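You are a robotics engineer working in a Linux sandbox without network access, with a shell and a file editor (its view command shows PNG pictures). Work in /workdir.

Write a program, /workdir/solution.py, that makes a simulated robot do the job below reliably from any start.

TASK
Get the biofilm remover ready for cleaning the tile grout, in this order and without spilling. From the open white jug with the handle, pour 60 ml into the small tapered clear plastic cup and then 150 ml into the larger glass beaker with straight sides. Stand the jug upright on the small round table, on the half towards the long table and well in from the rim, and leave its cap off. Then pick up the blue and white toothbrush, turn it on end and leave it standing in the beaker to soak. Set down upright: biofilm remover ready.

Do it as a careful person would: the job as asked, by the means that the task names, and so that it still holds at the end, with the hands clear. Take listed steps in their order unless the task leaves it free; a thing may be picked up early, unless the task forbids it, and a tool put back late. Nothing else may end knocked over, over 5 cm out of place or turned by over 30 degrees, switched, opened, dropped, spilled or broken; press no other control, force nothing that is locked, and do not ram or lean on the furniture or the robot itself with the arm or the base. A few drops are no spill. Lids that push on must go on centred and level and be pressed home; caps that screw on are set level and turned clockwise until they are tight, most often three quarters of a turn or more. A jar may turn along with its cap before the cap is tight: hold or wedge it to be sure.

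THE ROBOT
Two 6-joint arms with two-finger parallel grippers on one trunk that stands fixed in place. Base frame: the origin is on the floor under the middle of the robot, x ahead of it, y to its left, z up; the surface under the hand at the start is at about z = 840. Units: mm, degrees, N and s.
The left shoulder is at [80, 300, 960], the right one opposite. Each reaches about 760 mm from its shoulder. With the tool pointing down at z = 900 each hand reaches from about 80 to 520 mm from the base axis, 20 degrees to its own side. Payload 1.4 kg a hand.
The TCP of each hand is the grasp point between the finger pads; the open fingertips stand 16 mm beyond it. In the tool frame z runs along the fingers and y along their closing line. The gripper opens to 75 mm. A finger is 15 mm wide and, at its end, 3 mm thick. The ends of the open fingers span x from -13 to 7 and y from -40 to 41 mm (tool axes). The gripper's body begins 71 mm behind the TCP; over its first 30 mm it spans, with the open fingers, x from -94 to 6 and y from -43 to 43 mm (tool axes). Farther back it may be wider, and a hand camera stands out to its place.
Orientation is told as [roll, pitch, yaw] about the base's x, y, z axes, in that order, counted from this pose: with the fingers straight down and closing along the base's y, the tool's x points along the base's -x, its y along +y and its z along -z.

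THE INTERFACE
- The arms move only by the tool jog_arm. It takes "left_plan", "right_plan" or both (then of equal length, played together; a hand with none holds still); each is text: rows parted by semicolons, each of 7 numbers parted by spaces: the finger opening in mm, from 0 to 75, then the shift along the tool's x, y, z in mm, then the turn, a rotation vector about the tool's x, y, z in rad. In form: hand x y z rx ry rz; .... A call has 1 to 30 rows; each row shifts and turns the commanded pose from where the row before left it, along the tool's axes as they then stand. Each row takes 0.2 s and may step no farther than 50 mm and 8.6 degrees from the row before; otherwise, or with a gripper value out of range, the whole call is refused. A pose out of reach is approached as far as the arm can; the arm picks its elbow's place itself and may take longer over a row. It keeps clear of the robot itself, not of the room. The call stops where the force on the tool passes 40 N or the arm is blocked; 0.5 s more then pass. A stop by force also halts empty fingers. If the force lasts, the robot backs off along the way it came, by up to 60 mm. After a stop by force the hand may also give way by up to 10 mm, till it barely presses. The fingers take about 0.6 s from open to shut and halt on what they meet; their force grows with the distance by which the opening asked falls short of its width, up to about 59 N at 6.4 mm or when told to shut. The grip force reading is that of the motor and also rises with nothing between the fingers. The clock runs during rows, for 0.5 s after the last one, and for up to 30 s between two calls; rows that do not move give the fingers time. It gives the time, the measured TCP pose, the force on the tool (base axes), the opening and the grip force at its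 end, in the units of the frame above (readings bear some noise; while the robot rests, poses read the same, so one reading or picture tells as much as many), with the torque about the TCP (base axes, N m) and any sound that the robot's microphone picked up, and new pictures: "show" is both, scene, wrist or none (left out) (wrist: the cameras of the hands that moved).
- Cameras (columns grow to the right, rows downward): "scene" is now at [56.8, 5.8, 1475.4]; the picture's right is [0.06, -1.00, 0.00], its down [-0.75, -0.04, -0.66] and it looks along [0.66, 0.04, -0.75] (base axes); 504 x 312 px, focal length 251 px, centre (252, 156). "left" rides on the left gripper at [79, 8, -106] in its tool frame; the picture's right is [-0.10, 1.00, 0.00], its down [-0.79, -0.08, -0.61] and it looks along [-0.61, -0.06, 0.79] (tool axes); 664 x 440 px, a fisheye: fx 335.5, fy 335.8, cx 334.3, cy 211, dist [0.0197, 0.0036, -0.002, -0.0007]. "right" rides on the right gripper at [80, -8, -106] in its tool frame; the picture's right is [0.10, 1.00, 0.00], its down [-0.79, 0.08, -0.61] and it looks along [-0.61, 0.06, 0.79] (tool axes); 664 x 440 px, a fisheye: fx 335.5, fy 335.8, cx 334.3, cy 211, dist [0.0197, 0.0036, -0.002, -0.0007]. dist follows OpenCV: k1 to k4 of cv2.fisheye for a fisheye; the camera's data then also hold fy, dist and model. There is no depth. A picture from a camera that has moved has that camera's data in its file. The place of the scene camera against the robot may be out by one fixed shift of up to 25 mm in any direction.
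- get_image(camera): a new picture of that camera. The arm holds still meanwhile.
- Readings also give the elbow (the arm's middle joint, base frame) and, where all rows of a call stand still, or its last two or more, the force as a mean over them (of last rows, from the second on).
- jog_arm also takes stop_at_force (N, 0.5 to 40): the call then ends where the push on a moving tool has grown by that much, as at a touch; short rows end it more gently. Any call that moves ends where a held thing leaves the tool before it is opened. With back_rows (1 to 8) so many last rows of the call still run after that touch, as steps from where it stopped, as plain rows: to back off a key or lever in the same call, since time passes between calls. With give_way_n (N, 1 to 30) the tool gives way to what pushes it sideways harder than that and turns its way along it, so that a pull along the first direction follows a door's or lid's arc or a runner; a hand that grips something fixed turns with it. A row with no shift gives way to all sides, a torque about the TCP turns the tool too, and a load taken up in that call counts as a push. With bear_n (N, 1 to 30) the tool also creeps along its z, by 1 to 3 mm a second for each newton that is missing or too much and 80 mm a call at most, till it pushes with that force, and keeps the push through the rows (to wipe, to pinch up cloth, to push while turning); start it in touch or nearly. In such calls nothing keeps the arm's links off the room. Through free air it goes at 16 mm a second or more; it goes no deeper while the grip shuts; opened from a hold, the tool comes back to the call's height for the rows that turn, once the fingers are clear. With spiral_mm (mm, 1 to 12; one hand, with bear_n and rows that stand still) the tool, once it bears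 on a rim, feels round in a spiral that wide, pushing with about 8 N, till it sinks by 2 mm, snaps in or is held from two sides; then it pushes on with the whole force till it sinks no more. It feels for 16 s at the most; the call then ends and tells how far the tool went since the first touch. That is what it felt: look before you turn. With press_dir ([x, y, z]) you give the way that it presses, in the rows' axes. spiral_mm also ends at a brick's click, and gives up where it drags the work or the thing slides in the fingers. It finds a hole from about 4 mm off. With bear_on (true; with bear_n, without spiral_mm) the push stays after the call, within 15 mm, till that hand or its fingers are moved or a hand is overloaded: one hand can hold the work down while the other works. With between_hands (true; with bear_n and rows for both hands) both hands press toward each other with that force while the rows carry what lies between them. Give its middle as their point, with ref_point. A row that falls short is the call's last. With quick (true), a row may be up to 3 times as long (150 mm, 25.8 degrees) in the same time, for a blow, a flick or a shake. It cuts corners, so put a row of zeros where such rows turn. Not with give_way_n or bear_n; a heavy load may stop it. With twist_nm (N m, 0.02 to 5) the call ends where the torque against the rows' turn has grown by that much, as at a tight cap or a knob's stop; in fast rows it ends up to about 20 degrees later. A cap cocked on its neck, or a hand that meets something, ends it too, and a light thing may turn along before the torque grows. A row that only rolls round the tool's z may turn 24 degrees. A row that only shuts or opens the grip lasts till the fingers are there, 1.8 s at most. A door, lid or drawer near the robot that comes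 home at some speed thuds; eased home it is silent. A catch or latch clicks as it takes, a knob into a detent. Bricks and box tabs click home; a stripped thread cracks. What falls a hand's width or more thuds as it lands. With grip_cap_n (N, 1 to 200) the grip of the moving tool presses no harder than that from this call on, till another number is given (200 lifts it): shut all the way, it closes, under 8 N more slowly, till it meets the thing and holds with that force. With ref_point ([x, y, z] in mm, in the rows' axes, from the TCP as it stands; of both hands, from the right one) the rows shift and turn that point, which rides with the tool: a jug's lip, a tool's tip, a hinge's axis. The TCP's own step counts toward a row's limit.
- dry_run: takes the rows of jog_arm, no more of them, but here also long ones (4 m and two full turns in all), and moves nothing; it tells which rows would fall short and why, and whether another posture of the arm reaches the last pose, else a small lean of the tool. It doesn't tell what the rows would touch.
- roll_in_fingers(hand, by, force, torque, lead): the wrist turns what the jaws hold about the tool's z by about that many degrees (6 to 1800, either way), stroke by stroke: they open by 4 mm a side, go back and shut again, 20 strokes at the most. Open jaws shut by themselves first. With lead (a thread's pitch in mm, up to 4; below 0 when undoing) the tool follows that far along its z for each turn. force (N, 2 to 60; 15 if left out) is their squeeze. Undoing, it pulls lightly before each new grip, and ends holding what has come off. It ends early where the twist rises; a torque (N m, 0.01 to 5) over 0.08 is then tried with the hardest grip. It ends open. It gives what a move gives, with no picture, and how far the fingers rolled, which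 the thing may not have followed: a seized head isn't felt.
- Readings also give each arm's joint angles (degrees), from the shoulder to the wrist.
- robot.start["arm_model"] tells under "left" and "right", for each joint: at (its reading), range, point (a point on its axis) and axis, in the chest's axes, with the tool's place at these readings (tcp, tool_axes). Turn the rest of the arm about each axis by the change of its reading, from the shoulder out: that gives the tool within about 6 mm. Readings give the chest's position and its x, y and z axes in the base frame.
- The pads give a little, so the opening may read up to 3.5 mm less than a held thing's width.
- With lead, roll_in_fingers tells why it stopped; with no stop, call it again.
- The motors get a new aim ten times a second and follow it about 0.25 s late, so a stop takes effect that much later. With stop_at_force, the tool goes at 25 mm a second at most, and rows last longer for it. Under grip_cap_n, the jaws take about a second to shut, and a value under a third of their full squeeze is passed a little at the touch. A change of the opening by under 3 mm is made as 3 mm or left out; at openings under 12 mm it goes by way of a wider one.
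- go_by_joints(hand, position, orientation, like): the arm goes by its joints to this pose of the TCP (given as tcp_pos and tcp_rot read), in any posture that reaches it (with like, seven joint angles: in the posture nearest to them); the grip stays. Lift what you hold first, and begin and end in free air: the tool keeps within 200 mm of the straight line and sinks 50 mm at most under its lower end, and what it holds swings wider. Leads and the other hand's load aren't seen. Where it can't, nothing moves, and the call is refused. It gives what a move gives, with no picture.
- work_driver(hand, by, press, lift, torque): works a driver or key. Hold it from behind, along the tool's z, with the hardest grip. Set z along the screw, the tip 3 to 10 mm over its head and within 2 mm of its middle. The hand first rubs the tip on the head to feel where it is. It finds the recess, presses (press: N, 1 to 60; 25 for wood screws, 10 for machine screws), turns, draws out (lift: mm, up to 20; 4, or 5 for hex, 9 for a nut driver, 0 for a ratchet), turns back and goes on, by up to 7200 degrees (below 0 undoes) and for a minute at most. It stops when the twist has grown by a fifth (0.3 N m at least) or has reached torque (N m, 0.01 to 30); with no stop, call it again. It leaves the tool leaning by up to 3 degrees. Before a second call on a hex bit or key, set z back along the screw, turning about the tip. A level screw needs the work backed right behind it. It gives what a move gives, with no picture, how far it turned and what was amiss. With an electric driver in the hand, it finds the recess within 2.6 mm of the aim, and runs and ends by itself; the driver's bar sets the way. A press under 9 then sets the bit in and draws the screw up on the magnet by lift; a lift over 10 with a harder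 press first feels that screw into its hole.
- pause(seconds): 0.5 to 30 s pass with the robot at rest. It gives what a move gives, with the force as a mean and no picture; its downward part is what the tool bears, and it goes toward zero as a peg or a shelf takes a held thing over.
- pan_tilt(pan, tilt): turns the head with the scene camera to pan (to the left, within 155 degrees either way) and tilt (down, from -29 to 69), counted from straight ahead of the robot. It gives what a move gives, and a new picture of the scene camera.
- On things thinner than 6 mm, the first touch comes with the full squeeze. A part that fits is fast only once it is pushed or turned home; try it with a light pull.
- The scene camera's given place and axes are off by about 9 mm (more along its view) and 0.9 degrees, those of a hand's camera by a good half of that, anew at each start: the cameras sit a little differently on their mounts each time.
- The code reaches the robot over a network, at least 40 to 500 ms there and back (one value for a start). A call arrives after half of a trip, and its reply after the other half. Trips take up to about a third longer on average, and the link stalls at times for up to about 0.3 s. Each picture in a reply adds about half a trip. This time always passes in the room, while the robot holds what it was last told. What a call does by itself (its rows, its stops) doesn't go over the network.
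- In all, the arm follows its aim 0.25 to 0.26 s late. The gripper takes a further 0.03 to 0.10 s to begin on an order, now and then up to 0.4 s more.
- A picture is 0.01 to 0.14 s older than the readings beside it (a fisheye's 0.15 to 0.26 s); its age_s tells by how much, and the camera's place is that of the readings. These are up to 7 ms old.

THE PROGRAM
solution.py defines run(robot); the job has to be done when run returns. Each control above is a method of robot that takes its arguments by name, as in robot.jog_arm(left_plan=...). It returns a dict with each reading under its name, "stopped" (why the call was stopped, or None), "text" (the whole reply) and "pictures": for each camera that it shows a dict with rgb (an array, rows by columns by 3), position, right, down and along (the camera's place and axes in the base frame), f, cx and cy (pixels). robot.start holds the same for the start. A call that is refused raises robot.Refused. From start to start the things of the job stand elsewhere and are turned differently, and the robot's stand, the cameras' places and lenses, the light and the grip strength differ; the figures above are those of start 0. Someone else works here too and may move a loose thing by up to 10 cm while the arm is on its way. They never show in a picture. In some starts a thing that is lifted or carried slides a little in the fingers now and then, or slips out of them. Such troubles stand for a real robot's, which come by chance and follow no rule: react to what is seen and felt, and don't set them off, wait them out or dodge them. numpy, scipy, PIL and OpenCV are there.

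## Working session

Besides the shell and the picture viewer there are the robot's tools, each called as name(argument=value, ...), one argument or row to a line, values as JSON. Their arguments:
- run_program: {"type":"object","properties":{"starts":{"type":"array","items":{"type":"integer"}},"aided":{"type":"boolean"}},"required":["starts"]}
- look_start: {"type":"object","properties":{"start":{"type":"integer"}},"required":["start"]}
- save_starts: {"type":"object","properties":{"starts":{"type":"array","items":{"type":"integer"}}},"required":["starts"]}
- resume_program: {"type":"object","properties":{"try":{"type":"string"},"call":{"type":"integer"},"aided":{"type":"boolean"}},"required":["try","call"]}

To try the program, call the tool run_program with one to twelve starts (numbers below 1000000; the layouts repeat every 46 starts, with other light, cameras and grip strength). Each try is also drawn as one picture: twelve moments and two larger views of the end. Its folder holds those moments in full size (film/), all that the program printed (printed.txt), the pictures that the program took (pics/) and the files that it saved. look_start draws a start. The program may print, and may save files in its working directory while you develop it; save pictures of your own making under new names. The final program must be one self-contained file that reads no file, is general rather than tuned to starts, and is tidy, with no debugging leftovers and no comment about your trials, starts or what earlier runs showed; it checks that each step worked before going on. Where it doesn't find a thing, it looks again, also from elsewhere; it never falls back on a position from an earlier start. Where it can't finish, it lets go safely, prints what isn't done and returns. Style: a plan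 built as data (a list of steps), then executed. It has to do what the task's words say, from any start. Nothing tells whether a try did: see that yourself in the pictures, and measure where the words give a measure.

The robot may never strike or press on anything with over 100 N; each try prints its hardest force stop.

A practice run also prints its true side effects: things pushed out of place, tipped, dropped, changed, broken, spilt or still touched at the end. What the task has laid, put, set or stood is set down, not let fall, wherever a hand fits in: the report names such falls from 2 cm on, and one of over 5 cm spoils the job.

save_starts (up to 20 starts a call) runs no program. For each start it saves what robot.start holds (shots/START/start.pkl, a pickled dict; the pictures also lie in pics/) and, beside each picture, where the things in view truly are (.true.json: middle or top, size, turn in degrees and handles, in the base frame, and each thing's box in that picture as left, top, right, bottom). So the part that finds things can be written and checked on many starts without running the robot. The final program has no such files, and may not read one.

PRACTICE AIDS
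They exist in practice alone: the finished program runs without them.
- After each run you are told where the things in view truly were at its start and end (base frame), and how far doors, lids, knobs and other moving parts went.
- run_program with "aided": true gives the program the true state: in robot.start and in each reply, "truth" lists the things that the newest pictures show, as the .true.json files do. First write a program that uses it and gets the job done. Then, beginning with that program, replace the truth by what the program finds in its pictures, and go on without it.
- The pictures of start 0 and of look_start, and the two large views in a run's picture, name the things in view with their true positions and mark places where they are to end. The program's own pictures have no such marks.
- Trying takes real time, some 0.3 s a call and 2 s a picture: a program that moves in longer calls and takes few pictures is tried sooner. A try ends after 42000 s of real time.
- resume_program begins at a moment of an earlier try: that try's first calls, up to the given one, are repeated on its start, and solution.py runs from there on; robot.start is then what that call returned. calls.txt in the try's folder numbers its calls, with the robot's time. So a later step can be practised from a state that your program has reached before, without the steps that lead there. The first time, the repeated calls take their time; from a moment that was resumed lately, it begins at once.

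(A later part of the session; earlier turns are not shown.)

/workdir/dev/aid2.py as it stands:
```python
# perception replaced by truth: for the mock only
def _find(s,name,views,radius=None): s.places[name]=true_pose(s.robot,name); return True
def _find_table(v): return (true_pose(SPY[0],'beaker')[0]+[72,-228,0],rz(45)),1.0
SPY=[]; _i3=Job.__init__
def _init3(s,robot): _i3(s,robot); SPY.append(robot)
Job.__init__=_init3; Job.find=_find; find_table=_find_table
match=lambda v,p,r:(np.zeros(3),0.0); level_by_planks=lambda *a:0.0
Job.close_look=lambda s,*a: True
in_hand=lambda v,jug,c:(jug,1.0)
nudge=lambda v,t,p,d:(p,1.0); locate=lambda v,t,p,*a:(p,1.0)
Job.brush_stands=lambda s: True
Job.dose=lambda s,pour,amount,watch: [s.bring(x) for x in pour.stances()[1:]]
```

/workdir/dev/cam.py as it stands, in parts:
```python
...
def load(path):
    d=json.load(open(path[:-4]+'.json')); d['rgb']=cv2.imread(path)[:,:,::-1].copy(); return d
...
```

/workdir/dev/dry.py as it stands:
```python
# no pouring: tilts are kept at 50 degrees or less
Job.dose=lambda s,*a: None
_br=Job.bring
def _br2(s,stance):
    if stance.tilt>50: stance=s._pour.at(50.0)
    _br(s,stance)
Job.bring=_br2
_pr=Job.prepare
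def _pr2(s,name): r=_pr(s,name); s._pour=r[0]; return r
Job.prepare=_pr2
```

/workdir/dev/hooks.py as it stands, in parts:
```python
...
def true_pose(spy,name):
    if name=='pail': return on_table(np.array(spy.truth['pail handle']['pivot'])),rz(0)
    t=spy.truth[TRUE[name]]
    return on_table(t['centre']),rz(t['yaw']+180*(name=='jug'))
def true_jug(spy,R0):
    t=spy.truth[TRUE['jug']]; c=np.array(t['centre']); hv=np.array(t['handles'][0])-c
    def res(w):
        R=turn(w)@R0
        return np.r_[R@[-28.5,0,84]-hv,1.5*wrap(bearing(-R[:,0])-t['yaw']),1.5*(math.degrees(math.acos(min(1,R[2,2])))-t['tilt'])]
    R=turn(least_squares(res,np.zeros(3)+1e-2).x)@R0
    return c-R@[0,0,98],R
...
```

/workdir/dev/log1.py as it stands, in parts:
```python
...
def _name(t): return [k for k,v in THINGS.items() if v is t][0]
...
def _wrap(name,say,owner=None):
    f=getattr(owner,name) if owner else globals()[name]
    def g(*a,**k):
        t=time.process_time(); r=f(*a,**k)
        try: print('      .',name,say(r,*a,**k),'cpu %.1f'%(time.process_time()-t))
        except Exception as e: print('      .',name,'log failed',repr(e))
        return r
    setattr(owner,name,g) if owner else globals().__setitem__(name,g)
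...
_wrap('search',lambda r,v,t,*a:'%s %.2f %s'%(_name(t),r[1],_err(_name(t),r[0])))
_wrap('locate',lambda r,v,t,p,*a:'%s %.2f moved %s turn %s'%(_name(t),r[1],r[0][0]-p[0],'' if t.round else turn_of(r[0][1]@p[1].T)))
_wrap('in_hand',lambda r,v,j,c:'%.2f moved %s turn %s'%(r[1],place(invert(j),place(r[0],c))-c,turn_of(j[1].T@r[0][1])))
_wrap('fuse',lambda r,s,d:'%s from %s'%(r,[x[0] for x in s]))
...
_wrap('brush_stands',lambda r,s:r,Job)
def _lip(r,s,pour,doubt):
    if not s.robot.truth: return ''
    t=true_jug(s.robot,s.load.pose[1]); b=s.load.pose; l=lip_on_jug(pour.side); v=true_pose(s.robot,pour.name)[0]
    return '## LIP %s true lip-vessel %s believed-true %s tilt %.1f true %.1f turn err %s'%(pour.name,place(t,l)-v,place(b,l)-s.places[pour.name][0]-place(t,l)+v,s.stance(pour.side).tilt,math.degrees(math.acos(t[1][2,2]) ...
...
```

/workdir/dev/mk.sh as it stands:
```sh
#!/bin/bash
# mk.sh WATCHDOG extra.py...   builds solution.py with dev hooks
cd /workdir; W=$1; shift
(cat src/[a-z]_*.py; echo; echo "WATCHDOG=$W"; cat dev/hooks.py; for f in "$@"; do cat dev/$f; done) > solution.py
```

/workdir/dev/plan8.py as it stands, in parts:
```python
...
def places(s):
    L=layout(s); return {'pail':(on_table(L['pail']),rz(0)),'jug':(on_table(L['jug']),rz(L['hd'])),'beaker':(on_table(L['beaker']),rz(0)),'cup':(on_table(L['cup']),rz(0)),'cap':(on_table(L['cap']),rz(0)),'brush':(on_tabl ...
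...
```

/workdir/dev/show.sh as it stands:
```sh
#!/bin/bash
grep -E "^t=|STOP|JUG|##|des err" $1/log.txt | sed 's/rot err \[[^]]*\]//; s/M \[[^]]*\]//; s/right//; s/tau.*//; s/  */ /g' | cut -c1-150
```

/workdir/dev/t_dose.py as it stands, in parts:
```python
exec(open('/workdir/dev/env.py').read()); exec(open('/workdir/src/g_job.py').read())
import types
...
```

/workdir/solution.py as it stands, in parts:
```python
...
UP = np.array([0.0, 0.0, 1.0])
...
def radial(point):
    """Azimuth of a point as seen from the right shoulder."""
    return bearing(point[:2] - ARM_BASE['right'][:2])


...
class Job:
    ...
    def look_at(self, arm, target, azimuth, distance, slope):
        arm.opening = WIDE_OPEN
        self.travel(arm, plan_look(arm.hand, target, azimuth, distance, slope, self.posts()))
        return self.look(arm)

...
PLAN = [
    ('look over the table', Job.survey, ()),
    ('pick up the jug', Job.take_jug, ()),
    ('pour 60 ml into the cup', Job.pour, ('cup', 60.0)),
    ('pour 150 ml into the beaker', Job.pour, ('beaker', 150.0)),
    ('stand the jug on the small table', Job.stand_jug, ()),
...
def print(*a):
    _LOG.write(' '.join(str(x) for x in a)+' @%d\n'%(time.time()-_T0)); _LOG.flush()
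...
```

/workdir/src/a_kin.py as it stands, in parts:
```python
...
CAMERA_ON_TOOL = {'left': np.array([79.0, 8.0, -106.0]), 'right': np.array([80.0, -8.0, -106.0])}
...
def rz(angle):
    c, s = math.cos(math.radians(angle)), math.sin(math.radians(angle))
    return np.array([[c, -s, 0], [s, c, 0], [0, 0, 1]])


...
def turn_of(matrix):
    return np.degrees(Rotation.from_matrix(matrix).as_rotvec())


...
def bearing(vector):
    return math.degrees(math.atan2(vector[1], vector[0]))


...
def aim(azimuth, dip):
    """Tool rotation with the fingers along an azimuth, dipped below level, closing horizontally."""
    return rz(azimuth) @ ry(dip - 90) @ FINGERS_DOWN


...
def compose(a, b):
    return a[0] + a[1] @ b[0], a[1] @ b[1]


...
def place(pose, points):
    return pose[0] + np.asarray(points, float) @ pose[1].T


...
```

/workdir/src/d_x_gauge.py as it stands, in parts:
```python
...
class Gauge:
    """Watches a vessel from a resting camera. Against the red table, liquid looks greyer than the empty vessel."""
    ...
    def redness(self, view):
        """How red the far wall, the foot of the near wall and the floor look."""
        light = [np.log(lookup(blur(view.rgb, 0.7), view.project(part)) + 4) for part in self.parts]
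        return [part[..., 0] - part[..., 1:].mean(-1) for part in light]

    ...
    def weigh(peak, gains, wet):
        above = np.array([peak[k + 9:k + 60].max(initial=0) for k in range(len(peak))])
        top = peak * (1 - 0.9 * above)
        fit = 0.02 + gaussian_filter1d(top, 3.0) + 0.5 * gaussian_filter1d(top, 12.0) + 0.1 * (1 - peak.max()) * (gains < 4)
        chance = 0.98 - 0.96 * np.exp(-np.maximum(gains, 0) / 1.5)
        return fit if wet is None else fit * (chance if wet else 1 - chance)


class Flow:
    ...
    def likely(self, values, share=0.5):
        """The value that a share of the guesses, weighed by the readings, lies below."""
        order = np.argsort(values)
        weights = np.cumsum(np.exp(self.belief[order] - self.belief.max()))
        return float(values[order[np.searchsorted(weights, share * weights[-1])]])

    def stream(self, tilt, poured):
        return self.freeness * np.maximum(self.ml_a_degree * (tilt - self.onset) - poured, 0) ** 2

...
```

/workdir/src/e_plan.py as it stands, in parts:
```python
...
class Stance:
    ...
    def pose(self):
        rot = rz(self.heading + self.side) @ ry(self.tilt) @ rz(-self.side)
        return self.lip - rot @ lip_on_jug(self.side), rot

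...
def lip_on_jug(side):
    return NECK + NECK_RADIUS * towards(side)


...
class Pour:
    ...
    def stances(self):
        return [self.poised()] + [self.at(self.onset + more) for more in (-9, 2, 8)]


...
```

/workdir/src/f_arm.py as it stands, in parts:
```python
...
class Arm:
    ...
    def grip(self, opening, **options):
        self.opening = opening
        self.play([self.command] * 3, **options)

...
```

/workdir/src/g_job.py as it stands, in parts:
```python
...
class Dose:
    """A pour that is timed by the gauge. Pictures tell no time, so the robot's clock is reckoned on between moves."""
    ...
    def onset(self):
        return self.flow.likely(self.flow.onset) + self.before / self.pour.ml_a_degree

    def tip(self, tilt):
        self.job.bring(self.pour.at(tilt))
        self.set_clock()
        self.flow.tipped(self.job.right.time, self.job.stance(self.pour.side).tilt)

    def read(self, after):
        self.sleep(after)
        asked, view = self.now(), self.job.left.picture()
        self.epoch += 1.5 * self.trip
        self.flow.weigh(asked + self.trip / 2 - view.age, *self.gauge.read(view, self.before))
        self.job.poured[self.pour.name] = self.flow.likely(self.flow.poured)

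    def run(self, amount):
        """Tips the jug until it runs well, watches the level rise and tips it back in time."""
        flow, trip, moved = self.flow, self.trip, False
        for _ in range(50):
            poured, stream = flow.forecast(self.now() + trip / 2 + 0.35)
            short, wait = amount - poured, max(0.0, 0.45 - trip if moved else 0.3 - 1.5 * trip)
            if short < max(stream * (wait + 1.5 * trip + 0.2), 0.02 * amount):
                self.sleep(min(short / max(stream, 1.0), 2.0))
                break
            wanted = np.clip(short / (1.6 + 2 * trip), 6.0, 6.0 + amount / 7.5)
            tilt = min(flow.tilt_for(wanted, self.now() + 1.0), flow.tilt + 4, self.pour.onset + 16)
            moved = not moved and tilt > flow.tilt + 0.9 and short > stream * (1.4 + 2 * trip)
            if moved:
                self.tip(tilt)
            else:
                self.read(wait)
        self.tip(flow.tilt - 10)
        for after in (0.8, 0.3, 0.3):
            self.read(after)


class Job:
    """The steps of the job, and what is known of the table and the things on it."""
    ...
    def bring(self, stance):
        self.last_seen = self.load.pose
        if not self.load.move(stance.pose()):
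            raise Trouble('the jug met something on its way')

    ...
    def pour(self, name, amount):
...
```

```bash
cd /workdir; python3 - <<'E'
def sub(f,a,b):
    s=open(f).read(); assert a in s,(f,a); open(f,'w').write(s.replace(a,b))
sub('src/d_x_gauge.py','fit = 0.02 + gaussian','fit = 0.01 + gaussian')
sub('src/d_x_gauge.py','0.1 * (1 - peak.max())','0.03 * (1 - peak.max())')
sub('src/g_job.py','''        flow, trip, moved = self.flow, self.trip, False
''','''        flow, trip, looks = self.flow, self.trip, 2
''')
sub('src/g_job.py',"0.45 - trip if moved else 0.3 - 1.5 * trip","0.3 - 1.5 * trip if looks else 0.45 - trip")
sub('src/g_job.py','''            moved = not moved and tilt > flow.tilt + 0.9 and short > stream * (1.4 + 2 * trip)
            if moved:
                self.tip(tilt)
            else:
                self.read(wait)
''','''            if looks > (stream > 5) and tilt > flow.tilt + 0.9 and short > stream * (1.6 + 3 * trip):
                self.tip(tilt)
                looks = 0
            else:
                self.read(wait)
                looks += 1
''')
sub('dev/aid2.py','in_hand=lambda v,jug,c:(jug,1.0)\n','Gauge.is_gone=lambda s,v: False\n')
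sub('dev/aid2.py','Job.dose=lambda s,pour,amount,watch: [s.bring(x) for x in pour.stances()[1:]]','''def _dose(s,pour,gauge,amount):
    d=Dose(s,pour,gauge); d.sleep=lambda x:None; d.read(0); d.tip(pour.onset+2); d.tip(pour.onset+8); d.tip(pour.onset-3); s.poured[pour.name]=amount; d.onset()
Job.dose=_dose''')
sub('dev/dry.py','Job.dose=lambda s,*a: None','Job.dose=lambda s,pour,gauge,amount: s.poured.update({pour.name:amount})')
s=open('dev/log1.py').read()
s='\n'.join(l for l in s.split('\n') if "'in_hand'" not in l)
s=s.replace("def _lip(r,s,pour,doubt):\n","def _lip(r,s,pour,*a):\n")
s=s.replace("'%s %.2f moved %s turn %s'%(_name(t),r[1],r[0][0]-p[0],","'%s %.2f moved %s turn %s'%(_name(t),r[1],place(r[0],a[0])-place(p,a[0]),")
s+='''_wrap('see_load',lambda r,s,*a:'%s grip %s pivot %s'%(r,s.load.grip[0],turn_of(s.load.grip[1]@aim(0,0).T)),Job)
def _gone(r,s,v): return '%s %.3f'%(r,np.percentile((s.redness(v)[1]-s.empty[1]).mean(0),75))
_wrap('is_gone',_gone,Gauge)
def _watch(r,s,name,busy):
    e=compose(s.left.pose,(CAMERA_ON_TOOL['left'],np.eye(3)))[0]-s.places[name][0]; s.tag=(name,'watch'); s.gauges=getattr(s,'gauges',[])+[r]
    return '## WATCH %s az %.0f dist %.0f high %.0f far redness %s'%(name,bearing(e),np.hypot(*e[:2]),e[2],100*np.median(r.empty[0][10:100:20],axis=1))
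_wrap('watch',_watch,Job)
def _read(r,s,after):
    f=s.flow; vol,fit=s.gauge.last; s.job.tag=(s.pour.name,f.tilt)
    _REC[-1].update(dose=dict(name=s.pour.name,when=f.time,tilts=list(f.tilts),trip=s.trip,poured=s.job.poured[s.pour.name],onset=s.pour.onset,m=s.pour.ml_a_degree,side=s.pour.side,vol=vol,fit=fit))
    return '## READ t %.2f tilt %.1f best %.0f (%.2f) poured %.1f [%.0f %.0f] stream %.1f onset %.1f k %.2f'%(f.time,f.tilt,vol[fit.argmax()],fit.max(),f.likely(f.poured),f.likely(f.poured,.1),f.likely(f.poured,.9),f.likely(f.stream(f.tilt,f.poured)),f.likely(f.onset),1000*f.likely(f.freeness))
_gr=Gauge.read
def _gr2(s,*a): s.last=_gr(s,*a); return s.last
Gauge.read=_gr2
_wrap('read',_read,Dose)
def _tip(r,s,tilt):
    j=s.job; out='## TIP %.1f got %.1f trip %.2f'%(tilt,s.flow.tilt,s.trip)
    if j.robot.truth:
        t=true_jug(j.robot,j.load.pose[1]); d=place(t,lip_on_jug(s.pour.side))-true_pose(j.robot,s.pour.name)[0]
        out+=' true %.1f lip ahead/aside/z %s'%(math.degrees(math.acos(t[1][2,2])),d@rz(s.pour.heading+s.pour.side))
    return out
_wrap('tip',_tip,Dose)
'''
open('dev/log1.py','w').write(s)
E
python3 dev/t_dose.py 60 | tail -12; dev/mk.sh 3000 aid2.py log1.py; cat > dev/mockall.sh <<'E'
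#!/bin/bash
cd /workdir; (timeout 560 python3 dev/mock2.py $(seq 0 2 45) > /tmp/ma.txt 2>&1 &); timeout 560 python3 dev/mock2.py $(seq 1 2 45) > /tmp/mb.txt 2>&1; sleep 8; cat /tmp/ma.txt /tmp/mb.txt | cut -c1-150
E
chmod +x dev/mockall.sh; timeout 200 python3 dev/mock2.py 0 2; grep '##' /tmp/mock2/log.txt | cut -c1-150
```

```text
cup 32 trip 0.11 [ 9.7 -1.2 15.1  1.4 29.7 15.   6. ] 3.3:-8.1 4.7:-3.9 6.2:0.4 7.6:2.9 9.0:5.5 11.9:-4.3
cup 34 trip 0.04 [ 9.6 -2.7  9.8  3.2 53.6 12.   4. ] 2.5:-2.8 3.8:1.1 5.0:5.0 7.0:-4.7
cup 37 trip 0.36 [ 9.9 -4.4 19.8  6.4 23.1 13.   5. ] 5.7:-4.8 7.6:-1.5 9.5:2.1 11.4:6.0 15.3:-4.1
cup 40 trip 0.38 [20.6  0.9 19.7  0.8 21.3 11.   5. ] 5.2:-3.6 7.1:0.2 9.0:4.2 11.6:5.7 14.8:-4.4
cup 55 trip 0.42 [129.3 -46.4  20.6   5.8  39.9  11.    5. ] 5.8:1.5 7.9:6.0 9.9:7.2 12.9:9.0 15.3:-0.3
err bel t weak peak pics moves: mean [ 3.6 -1.1 20.5 19.2 18.2 16.1  5.4] sd [17.1  6.3  4.2 15.6  8.2  4.1  1. ] min [ -8.2 -46.4   9.8   0.4   7.6   9.    3. ] max [129.3   8.5  28.7  56.9  53.6  26.    8. ]
beaker 0 trip 0.33 [-1.3  0.6 21.1  4.2 45.3 13.   6. ] 5.3:-5.6 7.2:-2.1 9.1:1.4 10.9:6.1 13.6:8.2 16.8:-1.8
beaker 1 trip 0.28 [-0.2  2.  26.3 19.2 22.3 22.   8. ] 4.5:-8.0 6.3:-4.5 8.0:-0.8 9.7:2.8 12.3:5.0 14.4:7.0 16.8:8.7 22.1:-1.3
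beaker 2 trip 0.16 [-1.6 -4.2 21.9  6.4 22.8 23.   8. ] 3.4:-5.3 5.0:-1.2 6.5:2.2 8.0:6.2 9.9:8.3 12.3:9.3 14.2:10.5 18.5:-0.4
beaker 3 trip 0.08 [  8.7 -13.   15.4   2.   29.5  21.    6. ] 3.0:0.8 4.3:4.1 5.9:6.5 7.4:7.5 8.9:9.2 12.4:-0.6
beaker 55 trip 0.42 [78.7  2.5 20.6  5.9 47.7 11.   5. ] 5.8:1.5 7.9:6.0 9.9:8.4 12.9:10.5 15.3:1.2
err bel t weak peak pics moves: mean [ 1.7 -1.1 24.  13.  30.2 19.3  6.7] sd [11.1  3.8  5.  12.2  9.6  3.4  1.1] min [-11.8 -13.   13.4   0.4  15.9  11.    3. ] max [78.7  7.2 33.3 48.2 64.6 29.   9. ]
0 OK Biofilm remo## END @12
2 OK Biofilm remo## END @8
## survey () @0
## take_jug () @0
## pour ('cup', 60.0) @4
      . watch ## WATCH cup az 135 dist 344 high 185 far redness [0. 0. 0. 0. 0.] cpu 0.5 @4
      . prepare ## PLAN cup side 70 heading -2 lip z 104 onset 69.1 grip [-17.5   0.  122. ] cpu 0.7 @4
      . sight_lip ## LIP cup true lip-vessel [ -0.6  -1.6 184.3] believed-true [1.6 3.8 4.3] tilt 44.0 true 44.0 turn err [-0.  0.  0.] cpu 0.0 @4
      . sight_lip ## LIP cup true lip-vessel [ -0.6  -2.  171.8] believed-true [1.6 3.8 4.3] tilt 43.8 true 43.8 turn err [-0.  0.  0.] cpu 0.0 @4
      . sight_lip ## LIP cup true lip-vessel [ -1.2  -2.7 129.8] believed-true [1.9 4.8 3.1] tilt 59.1 true 59.1 turn err [-0.  0.  0.] cpu 0.0 @4
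      . read ## READ t 60.42 tilt 59.1 best -2 (0.04) poured 0.0 [0 0] stream 0.0 onset 69.0 k 1.14 cpu 0.0 @4
      . tip ## TIP 71.1 got 71.1 trip 0.63 true 71.0 lip ahead/aside/z [ -3.5   0.  102.2] cpu 0.0 @4
      . tip ## TIP 77.1 got 77.1 trip 0.63 true 77.1 lip ahead/aside/z [ -3.7   0.  102.7] cpu 0.0 @4
      . tip ## TIP 66.1 got 65.0 trip 0.63 true 65.0 lip ahead/aside/z [ -6.1  -3.1 115.1] cpu 0.0 @4
## pour ('beaker', 150.0) @5
      . watch ## WATCH beaker az 115 dist 212 high 110 far redness [0. 0. 0. 0. 0.] cpu 0.9 @6
      . prepare ## PLAN beaker side 90 heading 20 lip z 116 onset 78.4 grip [-17.5   0.  122. ] cpu 1.5 @6
      . sight_lip ## LIP beaker true lip-vessel [  0.8  -1.9 193.2] believed-true [-1.4  3.9  4.3] tilt 44.0 true 43.9 turn err [-0. -0.  0.] cpu 0.0 
      . sight_lip ## LIP beaker true lip-vessel [  0.8  -2.  176.9] believed-true [-1.5  3.9  4.2] tilt 44.0 true 44.0 turn err [-0. -0.  0.] cpu 0.0 
      . sight_lip ## LIP beaker true lip-vessel [  1.2  -3.4 123.8] believed-true [-1.9  5.2  2.2] tilt 68.4 true 68.4 turn err [-0. -0.  0.] cpu 0.0 
      . read ## READ t 98.42 tilt 68.4 best -7 (0.04) poured 0.0 [0 0] stream 0.0 onset 78.4 k 1.14 cpu 0.0 @6
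      . tip ## TIP 80.4 got 80.4 trip 0.63 true 80.4 lip ahead/aside/z [ -3.9   0.  115.1] cpu 0.0 @6
      . tip ## TIP 86.4 got 86.4 trip 0.63 true 86.4 lip ahead/aside/z [ -4.    0.1 117.9] cpu 0.0 @6
      . tip ## TIP 75.4 got 75.1 trip 0.63 true 75.1 lip ahead/aside/z [ -4.7  -0.1 116.4] cpu 0.0 @6
## stand_jug () @6
## take_brush () @7
## soak_brush () @7
      . watch ## WATCH beaker az 135 dist 248 high 135 far redness [0. 0. 0. 0. 0.] cpu 0.7 @8
## park () @8
## END @8
```

```bash
cd /workdir; dev/mockall.sh | grep -v "OK Biofilm" ; for s in $(seq 0 45); do echo -n "$s: "; grep -h -o -E "(WATCH [a-z]+ az [-0-9]+ dist [0-9]+ high [0-9]+|lip z [0-9]+|side [0-9]+|TROUBLE.*)" /tmp/mock$s/log.txt | sed 's/WATCH //; s/ dist /,/; s/ high /,/; s/ az / /' | tr '\n' ' '; echo "twists $(grep -c 'twist_jug/grip' /tmp/mock$s/log.txt)"; done
```

```text
0: cup 125,272,160 side 65 lip z 98 beaker 105,212,110 side 90 lip z 116 beaker 115,236,185 twists 2
1: cup 115,296,160 side 90 lip z 89 beaker 105,212,110 side 90 lip z 116 beaker 110,236,160 twists 4
2: cup 135,344,185 side 70 lip z 104 beaker 115,212,110 side 90 lip z 116 beaker 135,248,135 twists 4
3: cup 145,332,210 side 90 lip z 89 beaker 160,308,160 side 90 lip z 116 beaker 160,320,185 twists 4
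4: cup 135,344,210 side 90 lip z 89 beaker 125,260,160 side 90 lip z 116 beaker 125,284,185 twists 0
5: cup 115,284,135 side 90 lip z 89 beaker 105,212,110 side 90 lip z 116 beaker 110,236,160 twists 0
6: cup 135,344,185 side 70 lip z 107 beaker 115,212,110 side 90 lip z 116 beaker 135,248,135 twists 0
7: cup 140,332,210 side 90 lip z 89 beaker 105,212,110 side 90 lip z 116 beaker 110,224,135 twists 2
8: cup 130,356,185 side 65 lip z 100 beaker 110,212,110 side 90 lip z 116 beaker 140,248,135 twists 4
9: cup 135,332,185 side 75 lip z 111 beaker 115,212,110 side 90 lip z 116 beaker 135,248,135 twists 4
10: cup 120,236,160 side 90 lip z 89 beaker 120,212,110 side 90 lip z 116 beaker 120,224,135 twists 2
11: cup 130,320,135 side 90 lip z 89 beaker 120,224,110 side 90 lip z 116 beaker 120,248,135 twists 0
12: cup 125,332,210 side 90 lip z 89 beaker 105,212,110 side 90 lip z 116 beaker 125,272,185 twists 0
13: cup 130,320,160 side 65 lip z 98 beaker 115,212,110 side 90 lip z 116 beaker 130,236,185 twists 4
14: cup 120,332,110 side 70 lip z 93 beaker 115,212,110 side 90 lip z 116 beaker 120,236,135 twists 2
15: cup 125,332,160 side 70 lip z 93 beaker 115,212,110 side 90 lip z 116 beaker 120,236,135 twists 2
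16: cup 105,344,110 side 90 lip z 89 beaker 110,212,110 side 90 lip z 116 beaker 160,248,110 twists 2
17: cup 130,320,210 side 90 lip z 89 beaker 105,212,110 side 90 lip z 116 beaker 105,236,135 twists 2
18: cup 125,344,210 side 90 lip z 89 beaker 105,212,110 side 90 lip z 116 beaker 125,272,185 twists 0
19: cup 120,296,135 side 70 lip z 93 beaker 105,212,110 side 90 lip z 116 beaker 130,248,160 twists 0
20: cup 120,296,135 side 70 lip z 93 beaker 105,212,110 side 90 lip z 116 beaker 120,236,135 twists 0
21: cup 120,284,160 side 90 lip z 89 beaker 105,212,110 side 90 lip z 116 beaker 110,224,135 twists 0
22: cup 110,344,135 side 90 lip z 89 beaker 110,212,110 side 90 lip z 116 beaker 110,224,135 twists 2
23: cup 125,284,160 side 70 lip z 93 beaker 105,212,110 side 90 lip z 116 beaker 115,236,185 twists 0
24: cup 130,320,210 side 90 lip z 89 beaker 105,212,110 side 90 lip z 116 beaker 115,236,135 twists 2
25: cup 150,344,210 side 90 lip z 89 beaker 110,212,110 side 90 lip z 116 beaker 150,272,185 twists 2
26: cup 130,320,185 side 70 lip z 115 beaker 105,212,110 side 90 lip z 116 beaker 135,248,135 twists 2
27: cup 130,308,185 side 65 lip z 98 beaker 105,212,110 side 90 lip z 116 beaker 135,260,185 twists 4
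28: cup 125,344,210 side 90 lip z 89 beaker 105,212,110 side 90 lip z 116 beaker 125,272,185 twists 2
29: cup 135,320,185 side 90 lip z 89 beaker 120,224,110 side 90 lip z 116 beaker 125,260,160 twists 0
30: cup 130,332,185 side 75 lip z 123 beaker 105,212,110 side 90 lip z 116 beaker 145,272,160 twists 2
31: cup 135,284,185 side 90 lip z 89 beaker 115,212,110 side 90 lip z 116 beaker 130,236,135 twists 2
32: cup 125,320,135 side 70 lip z 93 beaker 115,212,110 side 90 lip z 116 beaker 130,236,135 twists 0
33: cup 135,356,210 side 70 lip z 106 beaker 105,212,110 side 90 lip z 116 beaker 140,260,160 twists 2
34: cup 130,356,210 side 90 lip z 155 beaker 120,212,110 side 90 lip z 116 beaker 110,224,135 twists 2
35: cup 115,272,135 side 90 lip z 89 beaker 105,212,110 side 90 lip z 116 beaker 115,236,135 twists 0
36: cup 130,320,160 side 65 lip z 107 beaker 115,212,110 side 90 lip z 116 beaker 135,248,135 twists 2
37: cup 115,320,110 side 85 lip z 90 beaker 110,224,110 side 90 lip z 116 beaker 120,236,160 twists 0
38: cup 120,284,160 side 90 lip z 89 beaker 105,224,110 side 90 lip z 116 beaker 105,224,110 twists 0
39: cup 135,356,210 side 70 lip z 103 beaker 105,212,110 side 90 lip z 116 beaker 140,260,160 twists 2
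40: cup 120,296,185 side 90 lip z 89 beaker 105,212,110 side 90 lip z 116 beaker 110,224,135 twists 0
41: cup 130,320,185 side 90 lip z 89 beaker 125,224,110 side 90 lip z 116 beaker 125,248,135 twists 0
42: cup 125,344,135 side 70 lip z 99 beaker 115,212,110 side 90 lip z 116 beaker 125,260,160 twists 0
43: cup 145,332,210 side 90 lip z 89 beaker 155,308,185 side 90 lip z 116 beaker 155,272,160 twists 0
44: cup 130,308,185 side 65 lip z 107 beaker 105,212,110 side 90 lip z 116 beaker 145,272,160 twists 4
45: cup 135,320,210 side 90 lip z 89 beaker 110,224,110 side 90 lip z 116 beaker 125,248,185 twists 0
```

```bash
cd /workdir; cat > dev/after.py <<'E'
def _after(s):
    for name in('cup',):
        for az,d,sl in((radial(s.places[name][0])+25,170,22),):
            try: s.tag=(name,'after'); s.look_at(s.right,s.places[name][0]+30*UP,az,d,sl)
            except Trouble as e: print('## no view',e)
    s.tag=None
PLAN.insert(5,('after',_after,()))
E
dev/mk.sh 3000 aid2.py log1.py after.py; timeout 100 python3 dev/mock2.py 5 26; dev/mk.sh 6000 log1.py after.py; python3 -c "import ast;ast.parse(open('solution.py').read())"
```

```text
5 OK Biofilm remo## END @8
26 OK Biofilm remo## END @8
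```

run_program(
  starts=[1,5,8,12,19,26],
  aided=true,
)

```text
start 1: the program ran to its end; ended at 334 s after 213 calls; force stops 1, the hardest at 40 N; side effects: dosing cup tipped; spilled 493 ml or g; dosing cup was pushed out of place; something was spilt; picture: runs/026_start1/film.png
truly, at the start (base frame, mm): biofilm remover jug middle [541.0, -148.0, 938.0], turned 18.0 degrees; dosing cup middle [681.0, -30.0, 874.0], turned -126.0 degrees; lab beaker middle [621.0, 32.0, 887.0], turned 135.0 degrees; round table end top [730.0, -158.0, 840.0], turned 135.0 degrees; toothbrush middle [516.0, -49.0, 848.0], turned -135.0 degrees; jug cap middle [594.0, -297.0, 851.0], turned 135.0 degrees; stirring rod middle [665.0, 396.0, 843.0], turned 143.0 degrees; measuring jug middle [403.0, 615.0, 912.0], turned 155.0 degrees; pail handle middle [756.0, -271.0, 912.0], turned to -0.0 degrees (shut 0.0, open 251.0); meter hood middle [625.0, 639.0, 904.0], turned to -0.0 degrees (shut 0.0, open 105.0); tablet pail middle [823.0, -204.0, 930.0], turned 135.0 degrees
truly, at the end (base frame, mm): biofilm remover jug middle [768.0, -37.0, 938.0], turned -137.0 degrees; dosing cup middle [594.0, 396.0, 866.0], turned 156.0 degrees; lab beaker middle [627.0, 33.0, 887.0], turned 133.0 degrees; round table end top [730.0, -158.0, 840.0], turned 135.0 degrees; toothbrush middle [501.0, -58.0, 848.0], turned -136.0 degrees; measuring jug middle [403.0, 615.0, 912.0], turned 155.0 degrees; stirring rod middle [665.0, 396.0, 843.0], turned 143.0 degrees; jug cap middle [594.0, -297.0, 851.0], turned 135.0 degrees
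truly, parts that move: pail handle turns from 0 (shut) to 251 (open) degrees: -0 at the start, -0 to -0 on the way, -0 at the end; meter hood turns from 0 (shut) to 105 (open) degrees: -0 at the start, -0 to -0 on the way, -0 at the end

start 5: the program ran to its end; ended at 324 s after 146 calls; force stops 0; side effects: beaker tipped; spilled 490 ml or g; beaker was pushed out of place; something was spilt; picture: runs/026_start5/film.png
truly, at the start (base frame, mm): biofilm remover jug middle [585.0, -158.0, 938.0], turned -150.0 degrees; dosing cup middle [699.0, -42.0, 874.0], turned -171.0 degrees; lab beaker middle [621.0, 32.0, 887.0], turned 135.0 degrees; round table end top [730.0, -158.0, 840.0], turned 135.0 degrees; toothbrush middle [504.0, -101.0, 848.0], turned -136.0 degrees; jug cap middle [594.0, -297.0, 851.0], turned 135.0 degrees; stirring rod middle [665.0, 396.0, 843.0], turned 143.0 degrees; measuring jug middle [403.0, 615.0, 912.0], turned 155.0 degrees; pail handle middle [756.0, -271.0, 912.0], turned to -0.0 degrees (shut 0.0, open 251.0); meter hood middle [625.0, 639.0, 904.0], turned to -0.0 degrees (shut 0.0, open 105.0); tablet pail middle [823.0, -204.0, 930.0], turned 135.0 degrees
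truly, at the end (base frame, mm): biofilm remover jug middle [643.0, -112.0, 938.0], turned 158.0 degrees; dosing cup middle [721.0, 24.0, 874.0], turned -168.0 degrees; lab beaker middle [633.0, 13.0, 873.0], turned 149.0 degrees; round table end top [730.0, -158.0, 840.0], turned 135.0 degrees; stirring rod middle [665.0, 396.0, 843.0], turned 143.0 degrees; jug cap middle [594.0, -297.0, 851.0], turned 135.0 degrees
truly, parts that move: pail handle turns from 0 (shut) to 251 (open) degrees: -0 at the start, -0 to 13.8 on the way, -0 at the end; meter hood turns from 0 (shut) to 105 (open) degrees: -0 at the start, -0 to -0 on the way, -0 at the end; power key slides from 0 (shut) to 2 (open) mm: -0 at the start, -0 to -0 on the way, -0 at the end

start 8: the program ran to its end; ended at 277 s after 149 calls; force stops 0; side effects: none; picture: runs/026_start8/film.png
truly, at the start (base frame, mm): biofilm remover jug middle [643.0, -199.0, 938.0], turned 50.0 degrees; dosing cup middle [773.0, -88.0, 874.0], turned -43.0 degrees; lab beaker middle [621.0, -39.0, 887.0], turned 135.0 degrees; toothbrush middle [524.0, -145.0, 848.0], turned 40.0 degrees; jug cap middle [594.0, -368.0, 851.0], turned 135.0 degrees; measuring jug middle [403.0, 544.0, 912.0], turned 155.0 degrees; stirring rod middle [665.0, 325.0, 843.0], turned 143.0 degrees; meter hood middle [625.0, 568.0, 904.0], turned to -0.0 degrees (shut 0.0, open 105.0); pail handle middle [756.0, -342.0, 912.0], turned to -0.0 degrees (shut 0.0, open 251.0); turbidity meter middle [658.0, 601.0, 858.0], turned 135.0 degrees; tablet pail middle [823.0, -275.0, 930.0], turned 135.0 degrees; pail lid middle [823.0, -275.0, 1015.0], turned 135.0 degrees
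truly, at the end (base frame, mm): biofilm remover jug middle [695.0, -130.0, 938.0], turned -166.0 degrees; dosing cup middle [778.0, -84.0, 874.0], turned -44.0 degrees; lab beaker middle [621.0, -39.0, 887.0], turned 135.0 degrees; round table end top [730.0, -228.0, 840.0], turned 135.0 degrees; toothbrush middle [524.0, -145.0, 848.0], turned 40.0 degrees; measuring jug middle [403.0, 544.0, 912.0], turned 155.0 degrees; meter hood middle [625.0, 568.0, 904.0], turned to -0.0 degrees (shut 0.0, open 105.0); jug cap middle [594.0, -368.0, 851.0], turned 135.0 degrees; stirring rod middle [665.0, 325.0, 843.0], turned 143.0 degrees
truly, parts that move: meter hood turns from 0 (shut) to 105 (open) degrees: -0 at the start, -0 to -0 on the way, -0 at the end; pail handle turns from 0 (shut) to 251 (open) degrees: -0 at the start, -0 to -0 on the way, -0 at the end; biofilm spray trigger turns from 0 (shut) to 20 (open) degrees: -0 at the start, -0 to -0 on the way, -0 at the end

start 12: the program ran to its end; ended at 343 s after 257 calls; force stops 1, the hardest at 40 N; side effects: dosing cup tipped; beaker broken; spilled 45 ml or g; dosing cup was pushed out of place; something was spilt; picture: runs/026_start12/film.png
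truly, at the start (base frame, mm): biofilm remover jug middle [541.0, -128.0, 938.0], turned -147.0 degrees; dosing cup middle [704.0, -86.0, 874.0], turned 167.0 degrees; lab beaker middle [621.0, 32.0, 887.0], turned 135.0 degrees; round table end top [730.0, -158.0, 840.0], turned 135.0 degrees; toothbrush middle [516.0, -49.0, 848.0], turned -135.0 degrees; jug cap middle [594.0, -297.0, 851.0], turned 135.0 degrees; stirring rod middle [665.0, 396.0, 843.0], turned 143.0 degrees; measuring jug middle [403.0, 615.0, 912.0], turned 155.0 degrees; pail handle middle [756.0, -271.0, 912.0], turned to -0.0 degrees (shut 0.0, open 251.0); meter hood middle [625.0, 639.0, 904.0], turned to -0.0 degrees (shut 0.0, open 105.0); tablet pail middle [823.0, -204.0, 930.0], turned 135.0 degrees
truly, at the end (base frame, mm): biofilm remover jug middle [665.0, -155.0, 938.0], turned -166.0 degrees; dosing cup middle [790.0, -91.0, 866.0], turned 131.0 degrees; lab beaker middle [-5743.0, 106.0, -59972.0], turned 79.0 degrees; round table end top [730.0, -158.0, 840.0], turned 135.0 degrees; toothbrush middle [516.0, -49.0, 848.0], turned -135.0 degrees; measuring jug middle [403.0, 615.0, 912.0], turned 155.0 degrees; stirring rod middle [665.0, 396.0, 843.0], turned 143.0 degrees; jug cap middle [594.0, -297.0, 851.0], turned 135.0 degrees
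truly, parts that move: pail handle turns from 0 (shut) to 251 (open) degrees: -0 at the start, -0 to -0 on the way, -0 at the end; meter hood turns from 0 (shut) to 105 (open) degrees: -0 at the start, -0 to -0 on the way, -0 at the end

start 19: the program ran to its end; ended at 259 s after 208 calls; force stops 0; side effects: none; picture: runs/026_start19/film.png
truly, at the start (base frame, mm): biofilm remover jug middle [556.0, -96.0, 938.0], turned -161.0 degrees; dosing cup middle [733.0, 6.0, 874.0], turned 156.0 degrees; lab beaker middle [621.0, 102.0, 887.0], turned 135.0 degrees; round table end top [730.0, -87.0, 840.0], turned 135.0 degrees; toothbrush middle [516.0, 21.0, 848.0], turned -135.0 degrees; jug cap middle [594.0, -226.0, 851.0], turned 135.0 degrees; stirring rod middle [665.0, 467.0, 843.0], turned 143.0 degrees; pail handle middle [756.0, -201.0, 912.0], turned to -0.0 degrees (shut 0.0, open 251.0)
truly, at the end (base frame, mm): biofilm remover jug middle [623.0, -55.0, 938.0], turned -146.0 degrees; dosing cup middle [733.0, 6.0, 874.0], turned 156.0 degrees; lab beaker middle [621.0, 103.0, 887.0], turned 135.0 degrees; round table end top [730.0, -87.0, 840.0], turned 135.0 degrees; toothbrush middle [622.0, 127.0, 927.0], turned -105.0 degrees; stirring rod middle [665.0, 467.0, 843.0], turned 143.0 degrees
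truly, parts that move: pail handle turns from 0 (shut) to 251 (open) degrees: -0 at the start, -0 to 24.3 on the way, -0 at the end

start 26: the program ran to its end; ended at 419 s after 299 calls; force stops 0; side effects: none; picture: runs/026_start26/film.png
truly, at the start (base frame, mm): biofilm remover jug middle [663.0, -93.0, 938.0], turned -91.0 degrees; dosing cup middle [750.0, 16.0, 874.0], turned 24.0 degrees; lab beaker middle [621.0, 32.0, 887.0], turned 135.0 degrees; toothbrush middle [506.0, -74.0, 848.0], turned -138.0 degrees; jug cap middle [594.0, -297.0, 851.0], turned 135.0 degrees; stirring rod middle [665.0, 396.0, 843.0], turned 143.0 degrees; measuring jug middle [403.0, 615.0, 912.0], turned 155.0 degrees; pail handle middle [756.0, -271.0, 912.0], turned to -0.0 degrees (shut 0.0, open 251.0); meter hood middle [625.0, 639.0, 904.0], turned to -0.0 degrees (shut 0.0, open 105.0); tablet pail middle [823.0, -204.0, 930.0], turned 135.0 degrees
truly, at the end (base frame, mm): biofilm remover jug middle [634.0, -124.0, 938.0], turned -164.0 degrees; dosing cup middle [750.0, 16.0, 874.0], turned 24.0 degrees; lab beaker middle [619.0, 35.0, 887.0], turned 136.0 degrees; round table end top [730.0, -158.0, 840.0], turned 135.0 degrees; toothbrush middle [632.0, 50.0, 931.0], turned -137.0 degrees; measuring jug middle [403.0, 615.0, 912.0], turned 155.0 degrees; stirring rod middle [665.0, 396.0, 843.0], turned 143.0 degrees; meter hood middle [625.0, 639.0, 904.0], turned to -0.0 degrees (shut 0.0, open 105.0); jug cap middle [594.0, -297.0, 851.0], turned 135.0 degrees
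truly, parts that move: pail handle turns from 0 (shut) to 251 (open) degrees: -0 at the start, -0 to 32.9 on the way, -0 at the end; meter hood turns from 0 (shut) to 105 (open) degrees: -0 at the start, -0 to -0 on the way, -0 at the end
```

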